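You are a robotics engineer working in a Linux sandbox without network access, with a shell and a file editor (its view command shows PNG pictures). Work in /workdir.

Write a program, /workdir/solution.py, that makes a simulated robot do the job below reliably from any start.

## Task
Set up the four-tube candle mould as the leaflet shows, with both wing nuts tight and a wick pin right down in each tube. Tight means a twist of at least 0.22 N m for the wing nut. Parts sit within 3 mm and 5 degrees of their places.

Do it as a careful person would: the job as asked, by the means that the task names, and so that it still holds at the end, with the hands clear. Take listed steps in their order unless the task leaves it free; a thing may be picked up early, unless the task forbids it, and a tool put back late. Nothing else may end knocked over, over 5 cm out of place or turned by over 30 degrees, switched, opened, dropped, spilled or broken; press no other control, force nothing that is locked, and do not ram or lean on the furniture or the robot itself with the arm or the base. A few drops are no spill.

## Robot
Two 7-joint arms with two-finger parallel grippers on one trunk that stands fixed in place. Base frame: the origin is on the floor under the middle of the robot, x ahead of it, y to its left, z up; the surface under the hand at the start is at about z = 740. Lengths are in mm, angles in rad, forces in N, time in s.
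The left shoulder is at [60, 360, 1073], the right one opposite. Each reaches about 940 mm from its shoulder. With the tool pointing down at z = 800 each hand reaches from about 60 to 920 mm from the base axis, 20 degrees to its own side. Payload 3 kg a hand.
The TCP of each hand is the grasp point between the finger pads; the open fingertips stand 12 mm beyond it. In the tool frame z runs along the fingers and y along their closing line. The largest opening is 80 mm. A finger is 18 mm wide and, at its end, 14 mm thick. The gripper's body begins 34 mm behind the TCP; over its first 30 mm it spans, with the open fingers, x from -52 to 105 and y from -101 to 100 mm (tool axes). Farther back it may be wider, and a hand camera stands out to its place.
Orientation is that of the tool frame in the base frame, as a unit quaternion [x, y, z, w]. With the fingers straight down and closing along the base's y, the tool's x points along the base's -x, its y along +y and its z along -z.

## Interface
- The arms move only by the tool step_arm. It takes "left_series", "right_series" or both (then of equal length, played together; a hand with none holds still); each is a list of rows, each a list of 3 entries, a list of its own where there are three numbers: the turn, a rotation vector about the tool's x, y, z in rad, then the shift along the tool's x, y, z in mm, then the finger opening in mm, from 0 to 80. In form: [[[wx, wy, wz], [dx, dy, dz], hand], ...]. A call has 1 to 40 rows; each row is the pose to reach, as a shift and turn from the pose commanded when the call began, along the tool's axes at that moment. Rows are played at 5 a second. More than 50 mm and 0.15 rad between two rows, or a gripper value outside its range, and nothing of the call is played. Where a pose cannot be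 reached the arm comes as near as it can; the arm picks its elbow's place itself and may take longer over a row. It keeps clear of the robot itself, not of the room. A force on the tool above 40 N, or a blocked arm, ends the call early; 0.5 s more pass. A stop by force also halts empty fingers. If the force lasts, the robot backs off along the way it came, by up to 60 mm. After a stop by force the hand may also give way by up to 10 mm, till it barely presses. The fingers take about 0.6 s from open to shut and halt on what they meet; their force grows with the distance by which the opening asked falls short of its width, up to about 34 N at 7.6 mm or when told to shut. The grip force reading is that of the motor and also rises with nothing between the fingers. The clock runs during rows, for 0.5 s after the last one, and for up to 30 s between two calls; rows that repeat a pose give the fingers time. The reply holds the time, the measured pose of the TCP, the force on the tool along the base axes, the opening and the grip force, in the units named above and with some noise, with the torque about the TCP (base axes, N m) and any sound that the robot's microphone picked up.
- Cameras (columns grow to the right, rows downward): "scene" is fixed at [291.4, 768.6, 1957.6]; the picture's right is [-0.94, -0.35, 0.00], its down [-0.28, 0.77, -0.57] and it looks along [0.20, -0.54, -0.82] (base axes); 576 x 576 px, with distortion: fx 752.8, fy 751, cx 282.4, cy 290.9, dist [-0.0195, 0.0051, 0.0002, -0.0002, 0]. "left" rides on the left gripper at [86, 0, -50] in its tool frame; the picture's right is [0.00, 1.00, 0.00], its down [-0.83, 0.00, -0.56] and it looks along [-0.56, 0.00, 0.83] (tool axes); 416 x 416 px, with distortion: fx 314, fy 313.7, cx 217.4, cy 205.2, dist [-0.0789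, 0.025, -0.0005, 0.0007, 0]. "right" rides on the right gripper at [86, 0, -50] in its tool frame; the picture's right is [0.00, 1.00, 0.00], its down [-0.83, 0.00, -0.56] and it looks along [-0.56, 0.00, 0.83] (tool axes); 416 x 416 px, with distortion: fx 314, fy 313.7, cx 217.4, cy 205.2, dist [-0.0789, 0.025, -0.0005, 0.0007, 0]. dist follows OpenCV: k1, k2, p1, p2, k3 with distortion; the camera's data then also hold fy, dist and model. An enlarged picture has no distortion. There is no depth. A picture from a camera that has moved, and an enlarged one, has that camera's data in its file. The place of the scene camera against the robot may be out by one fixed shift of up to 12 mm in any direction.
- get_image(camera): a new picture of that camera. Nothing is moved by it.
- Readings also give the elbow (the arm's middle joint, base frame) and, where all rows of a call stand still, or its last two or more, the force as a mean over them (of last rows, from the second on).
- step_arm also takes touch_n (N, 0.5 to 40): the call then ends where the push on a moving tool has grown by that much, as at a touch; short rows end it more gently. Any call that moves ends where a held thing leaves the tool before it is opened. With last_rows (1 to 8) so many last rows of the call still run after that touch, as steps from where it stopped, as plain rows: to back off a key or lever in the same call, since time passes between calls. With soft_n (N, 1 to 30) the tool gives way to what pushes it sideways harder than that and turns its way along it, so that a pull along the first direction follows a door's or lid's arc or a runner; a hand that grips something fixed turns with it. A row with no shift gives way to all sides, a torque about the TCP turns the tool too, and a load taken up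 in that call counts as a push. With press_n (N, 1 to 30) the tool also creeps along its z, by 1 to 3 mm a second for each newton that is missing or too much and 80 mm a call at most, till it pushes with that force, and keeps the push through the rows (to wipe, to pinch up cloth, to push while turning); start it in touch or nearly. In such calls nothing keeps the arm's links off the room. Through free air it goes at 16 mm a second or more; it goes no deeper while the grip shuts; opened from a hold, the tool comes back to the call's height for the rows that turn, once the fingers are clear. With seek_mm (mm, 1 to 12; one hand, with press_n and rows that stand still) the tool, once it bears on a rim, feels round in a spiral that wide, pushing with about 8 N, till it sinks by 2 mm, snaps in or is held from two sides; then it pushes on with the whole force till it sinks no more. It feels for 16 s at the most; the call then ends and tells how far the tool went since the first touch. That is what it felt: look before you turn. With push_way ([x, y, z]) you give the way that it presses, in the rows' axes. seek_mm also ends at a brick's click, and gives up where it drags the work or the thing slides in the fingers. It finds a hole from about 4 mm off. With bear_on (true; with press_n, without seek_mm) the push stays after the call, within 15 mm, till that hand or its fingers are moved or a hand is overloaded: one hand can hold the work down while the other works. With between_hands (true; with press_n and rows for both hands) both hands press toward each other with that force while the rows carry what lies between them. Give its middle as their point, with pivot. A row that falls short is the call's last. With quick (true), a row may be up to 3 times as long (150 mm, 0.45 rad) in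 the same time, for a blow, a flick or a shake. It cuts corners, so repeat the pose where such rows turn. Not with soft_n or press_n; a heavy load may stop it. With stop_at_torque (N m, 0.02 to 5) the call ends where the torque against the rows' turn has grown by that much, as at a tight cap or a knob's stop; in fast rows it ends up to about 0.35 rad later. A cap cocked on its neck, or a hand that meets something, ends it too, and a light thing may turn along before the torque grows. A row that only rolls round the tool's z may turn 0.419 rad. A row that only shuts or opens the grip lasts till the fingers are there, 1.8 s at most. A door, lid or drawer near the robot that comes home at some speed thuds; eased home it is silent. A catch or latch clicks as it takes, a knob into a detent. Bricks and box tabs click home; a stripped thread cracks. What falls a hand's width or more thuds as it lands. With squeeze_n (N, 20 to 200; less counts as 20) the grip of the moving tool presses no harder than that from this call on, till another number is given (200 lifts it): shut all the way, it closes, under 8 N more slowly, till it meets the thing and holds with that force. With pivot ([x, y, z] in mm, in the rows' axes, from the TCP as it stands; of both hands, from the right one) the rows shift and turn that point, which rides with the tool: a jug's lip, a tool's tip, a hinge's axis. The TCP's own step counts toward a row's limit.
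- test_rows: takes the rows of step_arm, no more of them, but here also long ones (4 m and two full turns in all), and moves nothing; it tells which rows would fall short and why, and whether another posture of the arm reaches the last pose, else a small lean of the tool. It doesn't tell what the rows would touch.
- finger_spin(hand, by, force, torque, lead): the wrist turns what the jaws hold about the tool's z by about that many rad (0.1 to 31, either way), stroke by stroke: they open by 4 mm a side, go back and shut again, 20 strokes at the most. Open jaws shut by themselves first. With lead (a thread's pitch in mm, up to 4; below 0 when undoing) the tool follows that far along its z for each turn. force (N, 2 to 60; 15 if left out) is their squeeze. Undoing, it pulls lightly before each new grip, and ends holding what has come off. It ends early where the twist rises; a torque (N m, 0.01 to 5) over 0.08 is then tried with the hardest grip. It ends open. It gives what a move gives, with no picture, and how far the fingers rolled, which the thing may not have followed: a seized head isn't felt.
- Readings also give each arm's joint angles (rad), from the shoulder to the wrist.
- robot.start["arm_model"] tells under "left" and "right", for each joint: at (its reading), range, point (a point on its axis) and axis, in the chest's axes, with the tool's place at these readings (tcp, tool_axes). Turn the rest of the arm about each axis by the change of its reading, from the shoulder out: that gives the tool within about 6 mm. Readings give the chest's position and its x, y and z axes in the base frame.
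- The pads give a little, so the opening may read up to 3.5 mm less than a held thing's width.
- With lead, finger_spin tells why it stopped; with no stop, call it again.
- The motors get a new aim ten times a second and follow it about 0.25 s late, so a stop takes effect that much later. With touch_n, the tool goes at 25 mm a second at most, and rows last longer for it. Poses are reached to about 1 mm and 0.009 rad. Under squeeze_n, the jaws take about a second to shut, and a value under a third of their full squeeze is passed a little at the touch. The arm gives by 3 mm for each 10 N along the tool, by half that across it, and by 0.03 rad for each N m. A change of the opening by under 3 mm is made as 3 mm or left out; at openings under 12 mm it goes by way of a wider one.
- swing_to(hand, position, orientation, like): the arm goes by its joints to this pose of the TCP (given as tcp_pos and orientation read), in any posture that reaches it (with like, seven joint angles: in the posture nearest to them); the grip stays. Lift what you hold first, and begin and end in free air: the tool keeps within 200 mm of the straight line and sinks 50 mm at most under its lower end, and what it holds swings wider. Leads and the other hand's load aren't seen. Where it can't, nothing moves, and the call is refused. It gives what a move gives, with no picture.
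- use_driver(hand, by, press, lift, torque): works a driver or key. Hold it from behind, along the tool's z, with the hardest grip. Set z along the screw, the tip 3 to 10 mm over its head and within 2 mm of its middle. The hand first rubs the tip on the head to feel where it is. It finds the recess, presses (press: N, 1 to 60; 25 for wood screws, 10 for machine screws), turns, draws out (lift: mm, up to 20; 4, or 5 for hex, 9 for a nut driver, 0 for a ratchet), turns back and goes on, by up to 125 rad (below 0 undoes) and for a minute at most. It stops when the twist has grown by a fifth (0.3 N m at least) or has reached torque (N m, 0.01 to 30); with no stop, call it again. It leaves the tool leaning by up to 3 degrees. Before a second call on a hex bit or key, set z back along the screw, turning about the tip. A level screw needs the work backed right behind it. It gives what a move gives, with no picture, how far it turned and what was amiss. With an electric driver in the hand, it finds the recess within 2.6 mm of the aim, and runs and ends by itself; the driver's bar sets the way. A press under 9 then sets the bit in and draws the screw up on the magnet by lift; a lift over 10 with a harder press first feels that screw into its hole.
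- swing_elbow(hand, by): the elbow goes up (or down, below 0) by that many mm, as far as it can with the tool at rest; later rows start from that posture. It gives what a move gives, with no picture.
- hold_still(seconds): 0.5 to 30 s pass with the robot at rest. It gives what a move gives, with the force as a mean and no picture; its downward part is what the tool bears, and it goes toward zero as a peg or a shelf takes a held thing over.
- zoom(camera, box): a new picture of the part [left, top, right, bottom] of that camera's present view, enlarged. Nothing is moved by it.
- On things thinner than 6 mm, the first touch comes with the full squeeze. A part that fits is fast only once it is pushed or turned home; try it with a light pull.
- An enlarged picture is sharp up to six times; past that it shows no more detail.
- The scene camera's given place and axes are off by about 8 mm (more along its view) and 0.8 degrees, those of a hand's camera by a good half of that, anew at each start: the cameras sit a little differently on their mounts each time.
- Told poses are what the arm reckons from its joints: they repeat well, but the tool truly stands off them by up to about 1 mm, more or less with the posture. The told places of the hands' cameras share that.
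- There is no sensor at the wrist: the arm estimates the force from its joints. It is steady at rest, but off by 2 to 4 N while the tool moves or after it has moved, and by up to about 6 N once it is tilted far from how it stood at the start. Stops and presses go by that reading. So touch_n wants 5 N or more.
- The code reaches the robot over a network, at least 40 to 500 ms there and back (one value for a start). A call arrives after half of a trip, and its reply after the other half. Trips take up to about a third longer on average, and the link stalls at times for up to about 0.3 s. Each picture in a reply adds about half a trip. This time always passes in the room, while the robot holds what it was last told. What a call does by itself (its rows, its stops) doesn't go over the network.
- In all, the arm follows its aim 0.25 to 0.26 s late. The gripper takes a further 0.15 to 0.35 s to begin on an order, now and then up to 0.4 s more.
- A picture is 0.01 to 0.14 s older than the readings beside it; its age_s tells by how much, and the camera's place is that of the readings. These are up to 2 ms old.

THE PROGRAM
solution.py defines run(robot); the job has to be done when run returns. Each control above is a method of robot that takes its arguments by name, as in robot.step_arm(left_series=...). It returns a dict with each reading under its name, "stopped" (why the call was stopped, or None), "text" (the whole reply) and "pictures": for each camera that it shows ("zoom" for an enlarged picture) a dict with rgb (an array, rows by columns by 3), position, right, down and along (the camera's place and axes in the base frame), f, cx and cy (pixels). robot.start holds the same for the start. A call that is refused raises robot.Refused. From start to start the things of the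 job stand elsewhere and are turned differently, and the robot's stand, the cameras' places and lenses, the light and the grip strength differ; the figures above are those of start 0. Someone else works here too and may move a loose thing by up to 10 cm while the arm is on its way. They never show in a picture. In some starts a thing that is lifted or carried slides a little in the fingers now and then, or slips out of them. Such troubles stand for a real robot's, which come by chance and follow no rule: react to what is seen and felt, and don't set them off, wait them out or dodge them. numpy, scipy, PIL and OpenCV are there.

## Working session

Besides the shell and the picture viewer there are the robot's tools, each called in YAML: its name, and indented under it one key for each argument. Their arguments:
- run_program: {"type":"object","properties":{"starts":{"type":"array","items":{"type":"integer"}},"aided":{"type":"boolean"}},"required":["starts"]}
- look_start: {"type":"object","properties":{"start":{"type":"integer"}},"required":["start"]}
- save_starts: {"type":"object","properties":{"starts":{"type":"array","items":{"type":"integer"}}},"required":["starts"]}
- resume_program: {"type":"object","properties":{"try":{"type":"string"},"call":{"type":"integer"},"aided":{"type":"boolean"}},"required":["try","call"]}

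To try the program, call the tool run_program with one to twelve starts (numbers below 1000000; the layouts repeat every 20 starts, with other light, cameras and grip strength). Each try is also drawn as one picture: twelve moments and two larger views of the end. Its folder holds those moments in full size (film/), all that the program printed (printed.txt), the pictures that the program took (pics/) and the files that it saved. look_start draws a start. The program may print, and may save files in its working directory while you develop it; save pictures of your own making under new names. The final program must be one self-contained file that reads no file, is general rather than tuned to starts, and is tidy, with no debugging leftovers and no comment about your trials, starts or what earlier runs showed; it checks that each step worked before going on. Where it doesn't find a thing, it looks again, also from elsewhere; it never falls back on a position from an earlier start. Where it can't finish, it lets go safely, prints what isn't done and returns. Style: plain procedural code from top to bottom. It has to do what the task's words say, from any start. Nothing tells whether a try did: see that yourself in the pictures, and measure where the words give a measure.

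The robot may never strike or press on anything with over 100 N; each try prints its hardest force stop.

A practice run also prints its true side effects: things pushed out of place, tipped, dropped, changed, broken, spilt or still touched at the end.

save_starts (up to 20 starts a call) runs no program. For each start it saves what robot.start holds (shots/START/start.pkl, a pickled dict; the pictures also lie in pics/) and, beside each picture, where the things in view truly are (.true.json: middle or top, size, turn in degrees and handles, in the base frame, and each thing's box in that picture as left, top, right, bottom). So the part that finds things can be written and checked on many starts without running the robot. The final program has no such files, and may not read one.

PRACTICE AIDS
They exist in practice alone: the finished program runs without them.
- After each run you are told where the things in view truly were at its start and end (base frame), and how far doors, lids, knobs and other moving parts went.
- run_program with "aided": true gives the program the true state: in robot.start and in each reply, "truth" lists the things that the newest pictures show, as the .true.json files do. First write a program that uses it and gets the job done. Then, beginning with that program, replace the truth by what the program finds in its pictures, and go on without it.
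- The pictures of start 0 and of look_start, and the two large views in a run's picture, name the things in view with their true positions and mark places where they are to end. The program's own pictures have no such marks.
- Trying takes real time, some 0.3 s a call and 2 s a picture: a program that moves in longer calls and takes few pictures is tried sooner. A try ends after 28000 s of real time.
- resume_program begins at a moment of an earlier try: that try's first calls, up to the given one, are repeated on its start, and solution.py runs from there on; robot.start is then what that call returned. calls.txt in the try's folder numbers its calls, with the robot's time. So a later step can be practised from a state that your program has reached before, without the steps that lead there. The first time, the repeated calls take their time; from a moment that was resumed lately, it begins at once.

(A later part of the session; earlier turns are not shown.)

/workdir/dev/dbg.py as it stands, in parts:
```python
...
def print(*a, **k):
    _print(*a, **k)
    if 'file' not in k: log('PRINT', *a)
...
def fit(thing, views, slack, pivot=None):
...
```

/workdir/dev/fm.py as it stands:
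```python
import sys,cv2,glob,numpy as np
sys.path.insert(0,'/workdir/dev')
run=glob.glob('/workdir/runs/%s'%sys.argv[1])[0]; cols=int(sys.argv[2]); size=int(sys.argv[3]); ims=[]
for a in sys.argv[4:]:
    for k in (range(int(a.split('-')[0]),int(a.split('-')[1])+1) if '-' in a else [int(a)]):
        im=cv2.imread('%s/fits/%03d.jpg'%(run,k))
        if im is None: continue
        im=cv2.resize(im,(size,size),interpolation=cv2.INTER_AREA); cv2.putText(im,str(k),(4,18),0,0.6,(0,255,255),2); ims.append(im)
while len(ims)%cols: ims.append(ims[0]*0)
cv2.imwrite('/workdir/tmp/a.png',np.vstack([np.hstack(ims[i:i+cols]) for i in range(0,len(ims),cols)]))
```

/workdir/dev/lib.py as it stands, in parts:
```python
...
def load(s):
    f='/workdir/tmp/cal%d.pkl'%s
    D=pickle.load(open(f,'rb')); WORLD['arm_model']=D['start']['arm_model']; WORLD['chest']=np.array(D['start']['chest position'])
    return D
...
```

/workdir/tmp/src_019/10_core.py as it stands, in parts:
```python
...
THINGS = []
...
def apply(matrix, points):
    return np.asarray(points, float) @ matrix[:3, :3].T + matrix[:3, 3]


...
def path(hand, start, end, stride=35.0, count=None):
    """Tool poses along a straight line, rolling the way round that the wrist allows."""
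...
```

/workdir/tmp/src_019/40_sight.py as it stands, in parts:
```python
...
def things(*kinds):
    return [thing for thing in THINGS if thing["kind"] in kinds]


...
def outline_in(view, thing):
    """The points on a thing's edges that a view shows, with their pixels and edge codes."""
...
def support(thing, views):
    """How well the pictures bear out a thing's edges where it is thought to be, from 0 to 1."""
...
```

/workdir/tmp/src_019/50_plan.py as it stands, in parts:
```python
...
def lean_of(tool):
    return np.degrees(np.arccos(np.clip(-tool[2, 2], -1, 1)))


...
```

```bash
cd /workdir; export OMP_NUM_THREADS=1 OPENBLAS_NUM_THREADS=1; for f in runs/019_start12/noroute_0149.pkl runs/019_start12/noroute_0166.pkl runs/019_start1/noroute_0627.pkl; do python3 dev/why_route.py $f | awk 'NR==1 || NR%6==0'; done; python3 dev/fm.py 019_start1 4 400 136 140 148 156 159 162 167 173;  grep -v "posture\|     M \|STROKE\|stop_at" runs/019_start2/log.txt | sed -n '/CHECKPOINT pin -78/,$p' | grep -v "frame\|hold_still\|swing_to\|NO ROUTE\|\[ *-\?0\. \+-\?0\. \+-\?0\.\]" | cut -c1-150 | head -64
```

```text
right start [ 603.4 -156.1  789.7] lean 0 yaw 0 [-0.01 -0.   -1.  ] target [636.73 217.84 948.86] lean 0 yaw 7 [ 0.  0. -1.] [ 0.23  0.57  0.12  2.08 -0.14  0.5   0.45]
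0 870 ...........................KK
0 990 ..........................KK
0 1110 ...............rrrrrrrrrrrrr
1 810 .....................................KK
1 930 ...................................KK
1 1050 ..................................KKK
1 1170 ...............................KKKrrr
right start [ 603.1 -156.5  889.6] lean 0 yaw 180 [ 0.01  0.   -1.  ] target [636.73 217.84 948.86] lean 0 yaw 187 [ 0.  0. -1.] [ 0.36  0.35  0.    2.11  0.    0.68 -2.78]
0 970 ..........................KK
0 1090 .......................KKKKK
1 890 ....................................KK
1 1010 ...................................KK
1 1130 ................................KKrrr
right start [ 308.7 -141.1 1041.3] lean 0 yaw 20 [-0.  0. -1.] target [ 330. -380. 1120.] lean 0 yaw -10 [ 0.  0. -1.] [ 0.61 -0.67  0.11  2.77  0.08  1.04  0.3 ]
0 1121 RRRRRRRRR..........
1 1081 RR............................
[463 1005] CHECKPOINT pin -78
[463 1005] TAKE pin right cost 11.2 lean 0 yaw -15  open 51 [ 645.09 -357.82  759.5 ] to rest [ 447.92 -257.07  751.97] tip 90
[468 1040]   fit#130 pin  [ 0.76 -1.28 -0.54] [5.59 7.6  0.07] sup 0.73 at [ 630.53 -368.02  750.41]
[469 1044] step_arm r {'touch_n': 8.0} pos [ 646.7 -359.4  760.1] F [ 0.9 -0.9 -2.1] M [ 0.11 -0.15 -0.01] open 51.0 | 
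[471 1048]   width 35.5
[473 1054]   fit#132 pin held [-3.63 -0.18 -3.14] [-0.26 -2.22  0.57] sup 0.49 at [ 449.21 -253.39  786.65]
[473 1054]   fit#134 pin held [-5.01  0.32  5.05] [-0.26 16.55 -1.07] sup 0.65 at [ 448.88 -253.3   783.07]
[474 1057] step_arm r {'touch_n': 7.0} pos [ 437.  -252.4  771.5] F [ 1.8  0.4 -0.9] M [-0.03  0.06 -0.03] open 35.5 | stopped in row 10 (right hand):
[474 1057]   let go pin [ 448.09 -256.9   757.01] F [ 1.8  0.4 -0.9]
[476 1061] TAKE pin right cost 6.6 lean 38 yaw 150  open 27 [ 426.13 -244.49  760.43] to rest [449.3    2.13 880.2 ] tip 0
[479 1075]   fit#135 pin  [ 3.81  3.25 -1.02] [-4.76  7.01  6.96] sup 0.80 at [ 450.99 -256.76  753.41]
[480 1078] step_arm r {'touch_n': 8.0} pos [ 428.9 -245.5  763.9] F [ 0.   1.2 -2.1] M [-0.17 -0.06 -0.07] open 27.5 | 
[482 1082]   width 11.7
[486 1096]   fit#137 pin held [-2.36 -0.95  3.49] [ 0.67 -2.    0.14] sup 0.80 at [ 451.17    7.25 1033.26]
[487 1106] step_arm r {'touch_n': 7.0} pos [449.2  -9.6 905.8] F [ 1.4 -0.8 -3.4] M [ 0.54  0.16 -0.09] open 11.7 | 
[487 1106]   let go pin [450.25   2.98 879.94] F [ 1.4 -0.8 -3.4]
[489 1109] TAKE pin left cost 0.6 lean 0 yaw -81  open 27 [449.3    2.13 908.2 ] to seat
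[496 1127]   fit#138 pin  [-0.55 -0.67 -1.28] [-0.03 -0.05 -5.32] sup 0.67 at [448.8    1.42 875.92]
[497 1131] step_arm l {'touch_n': 8.0} pos [448.8   1.6 908. ] F [ 0.4 -2.   1.1] M [0.29 0.   0.24] open 27.0 | 
[499 1135]   width 12.1
[503 1143]   fit#140 pin held [-0.19 -0.29 -0.4 ] [-0.2  -0.09  1.2 ] sup 0.66 at [ 553.51   -7.54 1031.62]
[505 1146]   fit#143 pin held [ 0.06 -0.07 -0.01] [-0.1  -0.01 -0.24] sup 0.65 at [ 552.05   -9.55 1011.53]
[506 1156] step_arm l {'touch_n': 7.0} pos [552.3  -8.2 907.9] F [-0.1 -0.6  2.5] M [ 0.13 -0.01  0.24] open 12.1 | stopped in row 37 (left hand): tou
[506 1156]   let go pin [552.47  -8.58 876.03] F [-0.1 -0.6  2.5]
[509 1159]   fit#145 pin  [-0.21  0.7  -0.7 ] [ 0.07 -0.36 -0.31] sup 0.76 at [551.91  -8.5  876.86]
[509 1159] CHECKPOINT pin -26
[509 1159] TAKE pin right cost 0.7 lean 1 yaw -11  open 27 [ 492.48 -407.93  902.69] to seat
[513 1171]   fit#146 pin  [ 1.82 -0.91  0.19] [  2.18   0.52 -11.98] sup 0.17 at [ 494.94 -409.96  871.93]
[514 1173] PRINT Setback: the pin is no longer where it was seen
[525 1196] search pin 1 [([491, -421, 826], 1)]
[525 1196] TAKE pin right cost 1.1 lean 1 yaw -10  open 27 [ 443.18 -403.76  903.75] to seat
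[529 1206]   fit#147 pin  [0.31 1.78 1.57] [-0.11 -4.67 -5.55] sup 0.20 at [ 441.2  -401.61  874.24]
[530 1208] PRINT Setback: the pin is no longer where it was seen
[542 1232] search pin 1 [([439, -417, 826], 1)]
[542 1232] TAKE pin right cost 3.1 lean 1 yaw -10  open 27 [ 392.81 -394.51  902.77] to seat
[546 1244]   fit#148 pin  [-6.64  3.59 -0.36] [-1.06 -1.1   4.22] sup 0.25 at [ 385.54 -389.84  871.62]
[547 1246] PRINT Setback: the pin is no longer where it was seen
[559 1271] search pin 1 [([384, -413, 826], 1)]
[559 1271] TAKE pin right cost 3.6 lean 2 yaw 176  open 27 [ 491.72 -423.08  901.83] to seat
[564 1290]   fit#149 pin  [-0.54 -0.15  0.05] [-0.31  0.29  0.25] sup 0.82 at [ 490.86 -422.15  870.9 ]
[565 1294] step_arm r {'touch_n': 8.0} pos [ 491.  -423.2  901. ] F [ 0.2  0.3 -1.8] M [ 0.11  0.   -0.01] open 27.0 | 
[567 1298]   width 12.1
[570 1305]   fit#151 pin held [ 1.12  0.02 -0.87] [ 0.03 -1.26 -0.25] sup 0.76 at [ 501.24   -4.03 1032.69]
[572 1308]   fit#154 pin held [1.68 0.01 0.47] [ 0.02 -4.45 -0.26] sup 0.73 at [ 499.64   -3.71 1010.38]
[573 1317] step_arm r {'touch_n': 7.0} pos [497.9  -3.3 927.7] F [ 1.5  1.2 -0.7] M [-0.25 -0.13 -0.1 ] open 12.1 | stopped in row 32 (right hand): to
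[574 1334] step_arm r {'press_n': 10, 'seek_mm': 2.5} pos [499.   -1.3 925.6] F [ 0.1 -1.6  6.6] M [ 0.05  0.11 -0.27] open 12.2 | the right tool went
[575 1351] step_arm r {'press_n': 10, 'seek_mm': 2.5} pos [496.5  -0.1 923. ] F [-1.   0.4  6.5] M [-0.13 -0.1  -0.08] open 12.1 | the right tool went
[575 1351]   let go pin [499.33  -0.52 892.61] F [-1.   0.4  6.5]
[578 1355]   fit#156 pin  [-2.64 -2.21  2.22] [ 6.78  5.43 -2.09] sup 0.14 at [499.63  -8.64 879.15]
[578 1355]   fit#157 pin  [-5.5  -2.54  2.68] [ -0.13  -2.32 -11.5 ] sup 0.37 at [493.61  -3.94 895.47]
[578 1355] PRINT Setback: the pin does not sit right
[579 1358] TAKE pin left cost 0.8 lean 2 yaw -19  open 27 [492.32  -3.72 926.45] to seat
[587 1379]   fit#158 pin  [ 6.08 -1.03  0.03] [ 1.24  7.38 10.41] sup 0.20 at [502.42  -6.45 896.23]
[588 1381] PRINT Setback: the pin is no longer where it was seen
[602 1416] search pin 1 []
[611 1446] search pin 1 []
[625 1488] search pin 1 []
[637 1530] search pin 1 []
[649 1569] search pin 1 []
[659 1600] search pin 1 [([922, 462, 750], 75)]
[659 1600] TAKE pin left cost 15.3 lean 24 yaw -165  open 18 [890.21 501.96 770.12] to rest [489.84 307.99 776.82] tip 75
[663 1640]   fit#159 pin  [-7.61  7.48  3.66] [ 27.46   5.78 -12.25] sup 0.38 at [913.73 506.37 770.64]
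[664 1642] PRINT Setback: the pin is no longer where it was seen
[669 1658] search pin 1 [([934, 462, 742], 83)]
```

View /workdir/tmp/a.png

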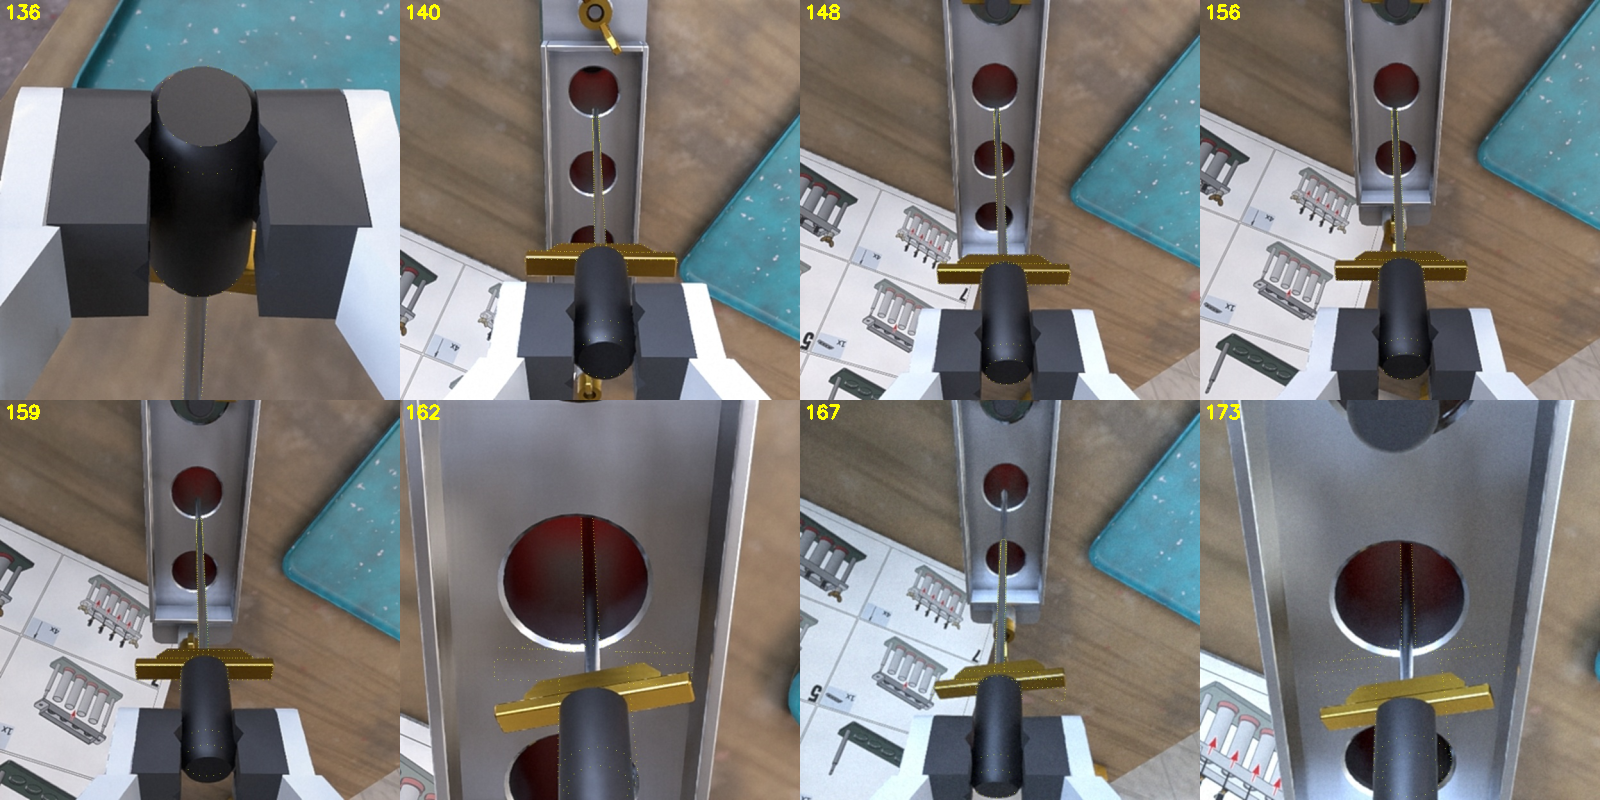

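```bash
cd /workdir; F='posture\|     M \|STROKE\|stop_at\|frame\|hold_still\|swing_to\|NO ROUTE\|\[ *-\?0\. \+-\?0\. \+-\?0\.\]'; for s in 12 18; do echo == $s; grep -v "$F" runs/019_start$s/log.txt | grep -B3 -A4 "Setback.*\(slipped\|left the\)" | grep -v "GO FAILED" | cut -c1-165; done; echo == 19;  grep -v "$F" runs/019_start19/log.txt | grep -B3 -A1 "Setback" | cut -c1-165; echo; grep -v "$F" runs/019_start2/log.txt | sed -n '/CHECKPOINT trough/,/CHECKPOINT pin/p' | grep "TAKE\|stopped in" | cut -c1-150 | head -20
```

```text
== 12
[556 1274] step_arm r {'touch_n': 8.0} pos [ 851.1 -273.2  753.3] F [-1.  -0.4 -0.8] M [-0.02 -0.13  0.1 ] open 16.8 | 
[558 1276] step_arm r {} pos [ 850.6 -271.9  775. ] F [ 1.2 -0.8 -1. ] M [-0.06  0.08 -0.09] open 0.0 | stopped in row 5 (right hand): the held thing left the tool; 
[558 1276] PRINT Setback: the right hand did not get through (stopped in row 5 (right hand): the held thing left the tool; the commanded pose is now the measured one
[559 1279]   let go pin [ 866.5  -296.99  767.59] F [ 1.1 -1.  -1.1]
[569 1303] search pin 1 [([840, -256, 745], 87)]
[569 1303] TAKE pin right cost 8.6 lean 0 yaw 120  open 17 [ 846.52 -266.85  753.5 ] to rest [ 664.1  -153.04  750.49] tip 90
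[572 1326]   fit#153 pin  [ 0.8  -0.3   0.05] [ 2.72 -8.43  0.49] sup 0.79 at [ 863.96 -294.97  747.01]
--
[575 1332]   width 1.7
[576 1334] step_arm r {} pos [ 825.8 -258.   834.2] F [-0.6 -2.1 -2.4] M [ 0.19 -0.12 -0.08] open 0.0 | heard: thud stopped in row 4 (right hand): the held thing lef
[576 1334] PRINT Setback: the right hand did not get through (stopped in row 4 (right hand): the held thing left the tool; the commanded pose is now the measured one
[577 1336]   let go pin [ 847.61 -282.4   827.42] F [ 0.4 -1.9 -2.4]
[591 1366] search pin 1 [([820, -234, 745], 87)]
[591 1366] TAKE pin right cost 5.6 lean 12 yaw 123  open 27 [ 856.1  -289.68  754.9 ] to rest [ 664.1  -153.04  750.49] tip 90
[594 1386]   fit#154 pin  [-0.12  0.69  0.59] [ 5.59 -8.31  0.47] sup 0.83 at [ 844.41 -271.09  746.73]
== 18
[31 90]   fit#2 former held [-0.27 -0.46  0.13] [ 0.05 -0.62  0.36] sup 0.84 at [611.23   4.62 785.6 ]
[33 92]   fit#4 former held [-0.22  0.27 -0.09] [ 0.13  0.14 -0.26] sup 0.87 at [610.79   2.99 766.97]
[34 94] step_arm l {'touch_n': 7.0} pos [608.9   1.5 789.6] F [ 0.6 -0.4  1.8] M [-0.1  -0.03  0.03] open 0.0 | stopped in row 6 (left hand): the held thing left the
[34 94] PRINT Setback: the former slipped out of the fingers
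[35 96]   let go former [610.17   2.57 757.27] F [ 0.5 -0.8  1. ]
[38 100]   fit#6 former  [ 0.01  0.17 -0.47] [ 0.16 -0.1  -0.  ] sup 0.91 at [610.47   2.93 746.17]
[38 100] CHECKPOINT former 78
[38 100] TAKE former left cost 7.6 lean 6 yaw -45  open 43 [444.38 424.37 776.45] to seat
--
[107 264] step_arm l {'touch_n': 8.0} pos [594.6 389.3 842.3] F [0.6 0.4 0.7] M [ 0.01 -0.1  -0.03] open 48.0 | 
[109 268] step_arm l {} pos [594.1 389.2 874.8] F [ 0.4  0.4 -0.4] M [-0.2  -0.01  0.02] open 23.5 | stopped in row 6 (left hand): the held thing left the tool; the 
[109 268] PRINT Setback: the left hand did not get through (stopped in row 6 (left hand): the held thing left the tool; the commanded pose is now the measured one)
[110 270]   let go tube [594.49 389.1  776.9 ] F [ 0.5  0.3 -0.3]
[123 294] search tube 1 [([595, 389, 799], 0)]
[123 294] TAKE tube left cost 0.1 lean 0 yaw 15  open 48 [675.31 465.84 838.  ] to seat
[127 306] step_arm l {'touch_n': 8.0} pos [674.8 465.3 837.8] F [0.7 0.3 0.8] M [-0.12 -0.11  0.02] open 48.0 | 
== 19
[367 824] TAKE nut right cost 7.9 lean 12 yaw -60  open 40 [ 516.93 -276.97  759.11] to rest [ 522. -218.  744.] tip 0
[372 864]   fit#105 nut  [ 0.41  0.57 -0.07] [ 0.    0.   -0.08] sup 0.84 at [ 527.47 -282.52  743.93]
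[373 868] step_arm r {'touch_n': 8.0} pos [ 517.  -276.1  759.5] F [-0.9 -2.3  3. ] M [0.37 0.1  0.05] open 40.2 | 
[376 873] PRINT Setback: the fingers did not get hold of the nut
[389 902] search nut 1 [([526, -292, 755], 0)]
--
[395 941]   width 3.9
[398 949] step_arm r {'touch_n': 7.0} pos [ 567.7 -214.4  758.8] F [ 1.5 -3.  -0.9] M [ 0.4   0.19 -0.03] open 3.9 | stopped in row 11 (right hand): touch
[398 949]   let go nut [ 592.59 -216.02  743.23] F [ 1.5 -3.  -0.9]
[400 953] PRINT Setback: the nut was put down unseen
[411 976] search nut 1 [([593, -222, 755], 0)]
--
[536 1207] TAKE pin right cost 9.2 lean 0 yaw -15  open 18 [ 671.82 -254.52  763.5 ] to rest [ 538.1  -203.03  750.49] tip 90
[541 1228]   fit#141 pin  [-0.64 -1.15  0.88] [ -2.38 -10.85  -1.66] sup 0.72 at [ 694.93 -260.41  751.04]
[542 1231] step_arm r {'touch_n': 8.0} pos [ 670.3 -254.4  763.1] F [-0.4 -2.9 -0.9] M [0.29 0.   0.03] open 17.9 | 
[545 1235] PRINT Setback: the fingers did not get hold of the pin
[556 1258] search pin 1 [([690, -304, 750], 89)]
[556 1258] TAKE pin right cost 10.0 lean 0 yaw 165  open 49 [ 680.11 -242.79  757.5 ] to rest [ 538.1  -203.04  750.47] tip 90
[561 1287]   fit#142 pin  [-0.16 -0.93 -0.1 ] [ -1.16 -13.61  -0.46] sup 0.69 at [ 693.47 -260.2   750.3 ]
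[562 1290] step_arm r {'touch_n': 8.0} pos [ 678.3 -243.9  757.4] F [ 2.2 -2.1  0.8] M [0.34 0.2  0.07] open 49.1 | 
[565 1295] PRINT Setback: the fingers did not get hold of the pin
[579 1327] search pin 1 [([694, -293, 750], 89)]

[146 347] TAKE trough right cost 3.3 lean 12 yaw -9  open 70 [ 443.81 -254.48  768.15] to seat
[160 382] step_arm r {'touch_n': 7.0} pos [446.2   3.2 892.8] F [ 2.   1.3 -3.6] M [-0.19  0.17  0.19] open 55.9 | stopped in row 28 (right hand): tou
[163 386] TAKE spacer right cost 2.9 lean 6 yaw -0  open 32 [ 585.   -334.17  760.46] to seat
[176 425] step_arm r {'touch_n': 7.0} pos [602.2 -11.6 906.8] F [1.2 0.  0.5] M [-0.11  0.11  0.12] open 17.2 | stopped in row 15 (right hand): touch
[177 434] step_arm r {'press_n': 10, 'seek_mm': 2.5} pos [599.9 -13.1 896.6] F [-0.7  6.8  0.4] M [ 0.01 -0.22 -0.06] open 16.3 | the right tool went 
[178 441] step_arm r {'press_n': 10, 'seek_mm': 2.5} pos [599.3 -12.7 895.3] F [ 1.9  4.4 -0.3] M [ 0.02 -0.08 -0.02] open 16.3 | the right tool went 
[181 444] TAKE spacer right cost 10.7 lean 24 yaw 15 slanted open 26 [ 489.52 -340.1   770.12] to rest [ 485.98 -262.    744.  ] tip 0
[191 494] step_arm r {'touch_n': 7.0} pos [ 490.8 -260.5  770.6] F [ 0.3  0.1 -0.5] M [-0.05  0.14  0.08] open 16.0 | stopped in row 11 (right hand): 
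[193 497] TAKE spacer right cost 2.9 lean 6 yaw 15  open 32 [ 486.64 -261.82  760.46] to seat
[204 522] step_arm r {'touch_n': 7.0} pos [352.1  12.8 893.6] F [ 0.3  0.4 -2.3] M [-0.08  0.1  -0.16] open 16.3 | stopped in row 21 (right hand): tou
[207 525] TAKE nut right cost 3.3 lean 12 yaw 79  open 55 [ 360.96 -316.71  764.89] to seat
[218 556] step_arm r {'touch_n': 7.0} pos [599.5 -11.8 923. ] F [ 0.9  0.9 -0.6] M [-0.08 -0.01 -0.19] open 41.5 | stopped in row 15 (right hand): tou
[220 563] step_arm r {'touch_n': 7.0} pos [600.2 -13.  922.4] F [ 2.1  0.5 -0.7] M [0.05 0.08 0.08] open 41.5 | stopped in row 8 (right hand): touch
[332 743] TAKE nut right cost 4.5 lean 21 yaw -100  open 55 [ 434.75 -329.8   760.93] to seat
[346 785] step_arm r {'touch_n': 7.0} pos [350.7  11.9 919.3] F [ 0.4  0.9 -1.9] M [-0.35 -0.04 -0.15] open 41.3 | stopped in row 15 (right hand): tou
[348 792] step_arm r {'touch_n': 7.0} pos [350.7  12.2 918.3] F [ 1.9  0.1 -1.1] M [0.15 0.14 0.  ] open 41.3 | stopped in row 4 (right hand): touch
```

```bash
cd /workdir; export OMP_NUM_THREADS=1 OPENBLAS_NUM_THREADS=1; cat > dev/when_moved.py <<'E'
import sys; sys.path.insert(0,'dev')
from lib import *
for f in sorted(glob.glob('runs/%s/fits/*.pkl'%sys.argv[1])):
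    S=pickle.load(open(f,'rb')); THINGS[:]=S['THINGS']; v={k:x for k,x in S['views'][0].items() if k not in('focus','reach')}
    for t in things(sys.argv[2]):
        n=len(outline_in(v,t)[0])
        if n>6: print(f[-7:-4],S['me']['kind'],n,'%.2f'%support(t,[v]),end=' | ')
E
python3 dev/when_moved.py 019_start2 block; echo; grep "fit#\(5[0-9]\|6[0-9]\|9[0-9]\|13[0-5]\) " runs/019_start2/log.txt | grep -v "held\|frame" | cut -c1-120 | head -12; ls runs/019_start2/film | tr '\n' ' '
```

```text
100 nut 29 0.51 | 101 frame 29 0.51 | 146 pin 50 0.04 | 147 pin 82 0.15 | 148 pin 62 0.06 | 149 pin 73 0.12 | 162 pin 26 -0.10 | 170 pin 57 0.07 | 
[163 386]   fit#53 trough  [-0.61  0.01  0.8 ] [-0.05 -0.05 -0.02] sup 0.83 at [474.5    0.82 868.61]
[168 409]   fit#54 spacer  [0.4  0.05 0.23] [0. 0. 0.] sup 0.94 at [ 584.73 -334.11  744.23]
[181 444]   fit#59 spacer  [-0.99 -0.29  0.98] [0.46 0.   0.  ] sup 0.89 at [599.55 -12.04 877.54]
[185 482]   fit#60 spacer  [ 0.31  0.   -0.14] [0. 0. 0.] sup 0.91 at [ 484.77 -341.6   743.86]
[196 504]   fit#62 spacer  [-0.44  0.18  0.  ] [0. 0. 0.] sup 0.93 at [ 485.55 -261.82  744.  ]
[207 525]   fit#67 spacer  [0.37 0.33 0.9 ] [0.23 0.12 0.  ] sup 0.86 at [351.55  12.95 877.66]
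[210 538]   fit#68 nut  [ 0.4   0.67 -0.  ] [0.   0.   0.91] sup 0.87 at [ 361.19 -317.07  744.  ]
[296 672]   fit#90 nut  [-0.02  0.04  0.03] [ 0.    0.   -0.03] sup 0.81 at [600.17 -13.19 896.17]
[305 689]   fit#91 nut  [ 0.21 -0.34 -0.22] [  0.     0.   -11.51] sup 0.83 at [600.3  -13.48 895.31]
[305 689]   fit#92 nut  [-0.08  0.09  0.08] [0.   0.   0.01] sup 0.83 at [600.22 -13.38 895.39]
[314 707]   fit#93 nut  [-0.18 -0.11  0.11] [  0.     0.   -11.28] sup 0.77 at [599.86 -13.4  894.94]
[314 707]   fit#94 nut  [-0.02  0.07  0.07] [ 0.    0.   -0.83] sup 0.79 at [599.83 -13.33 895.01]
00_0s.png 01_84s.png 02_138s.png 03_247s.png 04_347s.png 05_563s.png 06_771s.png 07_1118s.png 08_1305s.png 09_1632s.png 10_1917s.png 11_2393s.png 
```

```bash
cd /workdir; export OMP_NUM_THREADS=1 OPENBLAS_NUM_THREADS=1; cat > dev/t_pin.py <<'E'
import sys; sys.path.insert(0,'dev')
from lib import *
res={}
for run in ('019_start1','019_start2','019_start12','019_start18','019_start19'):
    for f in sorted(glob.glob('runs/%s/fits/*.pkl'%run))[110:]:
        S=pickle.load(open(f,'rb'))
        if S['me']['kind']!='pin' or tuple(S['slack'])!=(0,0,0,0,0,9): continue
        THINGS[:]=S['THINGS']; t=S['me']; v=S['views'][0]; tool=v['tool']; o=''
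        if lean_of(tool)>30: continue
        for name,reach,sl in (('all',500,2.5),('r50',50,2.5),('r50/1',50,1.0),('r30/1',30,1.0)):
            t['place']=S['before']; w=dict(v,focus=apply(t['place'],[0,0,10]),reach=reach)
            fit(t,[w],(0,0,0,0,0,9),t['place']); fit(t,[w],(1.5,0.4,1.5,0.7,sl,0.7),tool)
            ax=tool[:3,:3].T@t['place'][:3,2]; o+=' | %s %5.1f %5.1f s%.2f'%(name,np.degrees(ax[0]),np.degrees(ax[1]),support(t,[w]))
        ax=tool[:3,:3].T@S['before'][:3,2]
        print(run[9:],f[-7:-4],'prior %5.1f'%np.degrees(ax[0]),o)
E
python3 dev/t_pin.py | head -40
```

```text
1 139 prior  12.7  | all  14.9  -0.3 s0.68 | r50  11.7  -0.0 s0.57 | r50/1  12.5  -0.0 s0.57 | r30/1  12.0  -0.0 s0.61
1 142 prior  14.9  | all  12.9  -0.3 s0.71 | r50  12.1  -0.2 s0.65 | r50/1  12.3  -0.2 s0.64 | r30/1  12.5  -0.1 s0.58
1 147 prior   0.5  | all   1.7   0.6 s0.66 | r50   0.5   0.9 s0.67 | r50/1   0.5   0.9 s0.67 | r30/1   0.5   0.9 s0.66
1 150 prior   1.7  | all   0.5   0.6 s0.65 | r50   0.1   0.7 s0.64 | r50/1   0.2   0.7 s0.63 | r30/1   0.2   0.8 s0.67
1 155 prior   0.8  | all   2.0   0.5 s0.66 | r50   0.5   0.8 s0.66 | r50/1   0.5   0.8 s0.66 | r30/1   0.5   1.4 s0.63
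1 158 prior   2.0  | all   6.7  -0.1 s0.66 | r50   0.1   0.3 s0.65 | r50/1   0.9   0.3 s0.64 | r30/1   0.3   0.3 s0.62
1 164 prior  -3.4  | all  -3.0  -0.7 s0.54 | r50  -7.1  -0.5 s0.46 | r50/1  -5.3  -0.1 s0.45 | r30/1  -3.1   0.4 s0.43
1 166 prior  -3.4  | all  -3.0  -0.7 s0.54 | r50  -7.1  -0.5 s0.46 | r50/1  -5.3  -0.1 s0.45 | r30/1  -3.1   0.4 s0.43
1 169 prior   4.2  | all  -2.2  -0.3 s0.56 | r50  -0.2  -0.4 s0.48 | r50/1   3.2  -0.5 s0.45 | r30/1   2.7  -0.5 s0.39
2 131 prior -11.6  | all -12.4  55.7 s0.49 | r50 -11.7  55.8 s0.40 | r50/1 -11.7  55.9 s0.39 | r30/1 -11.2  55.7 s0.50
2 133 prior -11.6  | all -12.4  55.7 s0.49 | r50 -11.7  55.8 s0.40 | r50/1 -11.7  55.9 s0.39 | r30/1 -11.2  55.7 s0.50
2 139 prior   0.0  | all   0.1  -0.2 s0.66 | r50  -0.2  -0.2 s0.67 | r50/1  -0.1  -0.2 s0.67 | r30/1  -0.1  -0.2 s0.66
2 142 prior   0.1  | all   0.1  -0.3 s0.65 | r50  -1.0  -0.1 s0.70 | r50/1  -0.8  -0.2 s0.70 | r30/1  -0.7  -0.1 s0.69
2 150 prior   0.3  | all   1.5  -0.3 s0.76 | r50   0.8  -0.4 s0.72 | r50/1   0.7  -0.4 s0.72 | r30/1   0.6  -0.5 s0.70
2 153 prior   1.5  | all   6.0  -0.3 s0.73 | r50   1.0  -0.4 s0.74 | r50/1   1.1  -0.4 s0.74 | r30/1   1.3  -0.5 s0.74
2 171 prior   0.1  | all   0.9  -0.0 s0.73 | r50  -0.5  -0.0 s0.68 | r50/1  -0.4  -0.0 s0.68 | r30/1  -0.5  -0.0 s0.65
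2 174 prior   0.9  | all   0.2  -0.0 s0.71 | r50  -0.7  -0.3 s0.73 | r50/1   0.1  -0.3 s0.72 | r30/1   0.1  -0.1 s0.71
12 137 prior   1.2  | all   0.5   0.8 s0.67 | r50   0.3   0.5 s0.67 | r50/1   0.3   0.5 s0.67 | r30/1   0.3   0.5 s0.65
12 140 prior   0.5  | all   0.3   0.7 s0.66 | r50  -0.7   0.6 s0.65 | r50/1  -0.6   0.6 s0.65 | r30/1  -0.5   0.6 s0.68
12 145 prior   0.6  | all   2.4   0.2 s0.71 | r50  -0.1  -0.1 s0.72 | r50/1   0.0  -0.1 s0.72 | r30/1  -0.5  -0.1 s0.71
12 148 prior   2.4  | all   1.0  -0.0 s0.66 | r50   0.3  -0.3 s0.68 | r50/1   0.6  -0.2 s0.67 | r30/1   0.8  -0.3 s0.69
12 155 prior  56.4  | all  56.3   0.2 s0.68 | r50  56.3   0.2 s0.68 | r50/1  56.3   0.2 s0.68 | r30/1  56.3   0.2 s0.67
12 161 prior   0.2  | all   0.6  -0.1 s0.66 | r50  -0.9  -0.4 s0.66 | r50/1  -0.6  -0.4 s0.66 | r30/1  -0.7  -0.6 s0.65
12 164 prior   0.6  | all   0.6   0.0 s0.63 | r50  -0.7  -0.2 s0.67 | r50/1  -0.5  -0.2 s0.66 | r30/1  -0.4  -0.2 s0.64
18 132 prior  -0.0  | all   0.5   0.1 s0.67 | r50  -0.5   0.3 s0.67 | r50/1  -0.4   0.3 s0.67 | r30/1  -0.5   0.1 s0.69
18 135 prior   0.5  | all   0.2   0.2 s0.64 | r50  -0.6   0.2 s0.65 | r50/1  -0.5   0.2 s0.65 | r30/1  -0.7   0.1 s0.67
18 140 prior   0.0  | all   0.0   0.2 s0.69 | r50  -0.8   0.4 s0.70 | r50/1  -0.6   0.4 s0.69 | r30/1  -0.7   0.2 s0.70
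18 143 prior   0.0  | all   0.2   0.3 s0.65 | r50  -0.8   0.4 s0.65 | r50/1  -0.7   0.4 s0.65 | r30/1  -0.8   0.4 s0.66
18 148 prior   1.3  | all   2.4   0.2 s0.61 | r50   0.6   0.5 s0.65 | r50/1   0.7   0.6 s0.65 | r30/1   0.4   0.6 s0.62
18 151 prior   2.4  | all   1.4   0.3 s0.70 | r50   0.4   0.1 s0.71 | r50/1   0.9   0.0 s0.70 | r30/1   1.0  -0.4 s0.67
18 156 prior  -0.4  | all   0.5   0.4 s0.73 | r50  -0.1   0.2 s0.71 | r50/1  -0.2   0.2 s0.71 | r30/1  -0.3   0.2 s0.67
18 159 prior   0.5  | all   0.3   0.1 s0.69 | r50  -0.8   0.3 s0.70 | r50/1  -0.5   0.3 s0.70 | r30/1  -0.1   0.5 s0.69
19 144 prior -56.9  | all -56.9  -6.3 s0.82 | r50 -56.9  -6.2 s0.79 | r50/1 -56.9  -6.2 s0.79 | r30/1 -57.0  -6.0 s0.77
19 150 prior   0.0  | all   0.0   0.1 s0.59 | r50  -1.1  -0.1 s0.63 | r50/1  -1.0  -0.1 s0.63 | r30/1  -0.7  -0.2 s0.63
19 153 prior   0.0  | all  -0.1   0.1 s0.63 | r50  -0.7   0.2 s0.65 | r50/1  -0.6   0.2 s0.64 | r30/1  -0.6   0.0 s0.63
19 158 prior  -0.9  | all  -1.0  -0.1 s0.64 | r50  -1.7   0.0 s0.66 | r50/1  -1.7  -0.0 s0.66 | r30/1  -1.7  -0.3 s0.67
19 161 prior  -1.0  | all  -1.0   0.1 s0.67 | r50  -2.1  -0.1 s0.67 | r50/1  -2.0  -0.1 s0.67 | r30/1  -1.7  -0.4 s0.65
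19 166 prior  -0.8  | all   0.3  -0.7 s0.74 | r50  -1.1  -0.7 s0.69 | r50/1  -1.1  -0.7 s0.69 | r30/1  -1.0  -0.9 s0.67
19 169 prior   0.3  | all   0.2  -0.8 s0.67 | r50  -0.7  -0.8 s0.72 | r50/1  -0.5  -0.8 s0.72 | r30/1  -0.5  -1.0 s0.69
19 174 prior  -1.0  | all   0.7   0.3 s0.70 | r50  -1.7  -0.0 s0.72 | r50/1  -1.6  -0.1 s0.72 | r30/1  -1.8  -0.0 s0.69
```

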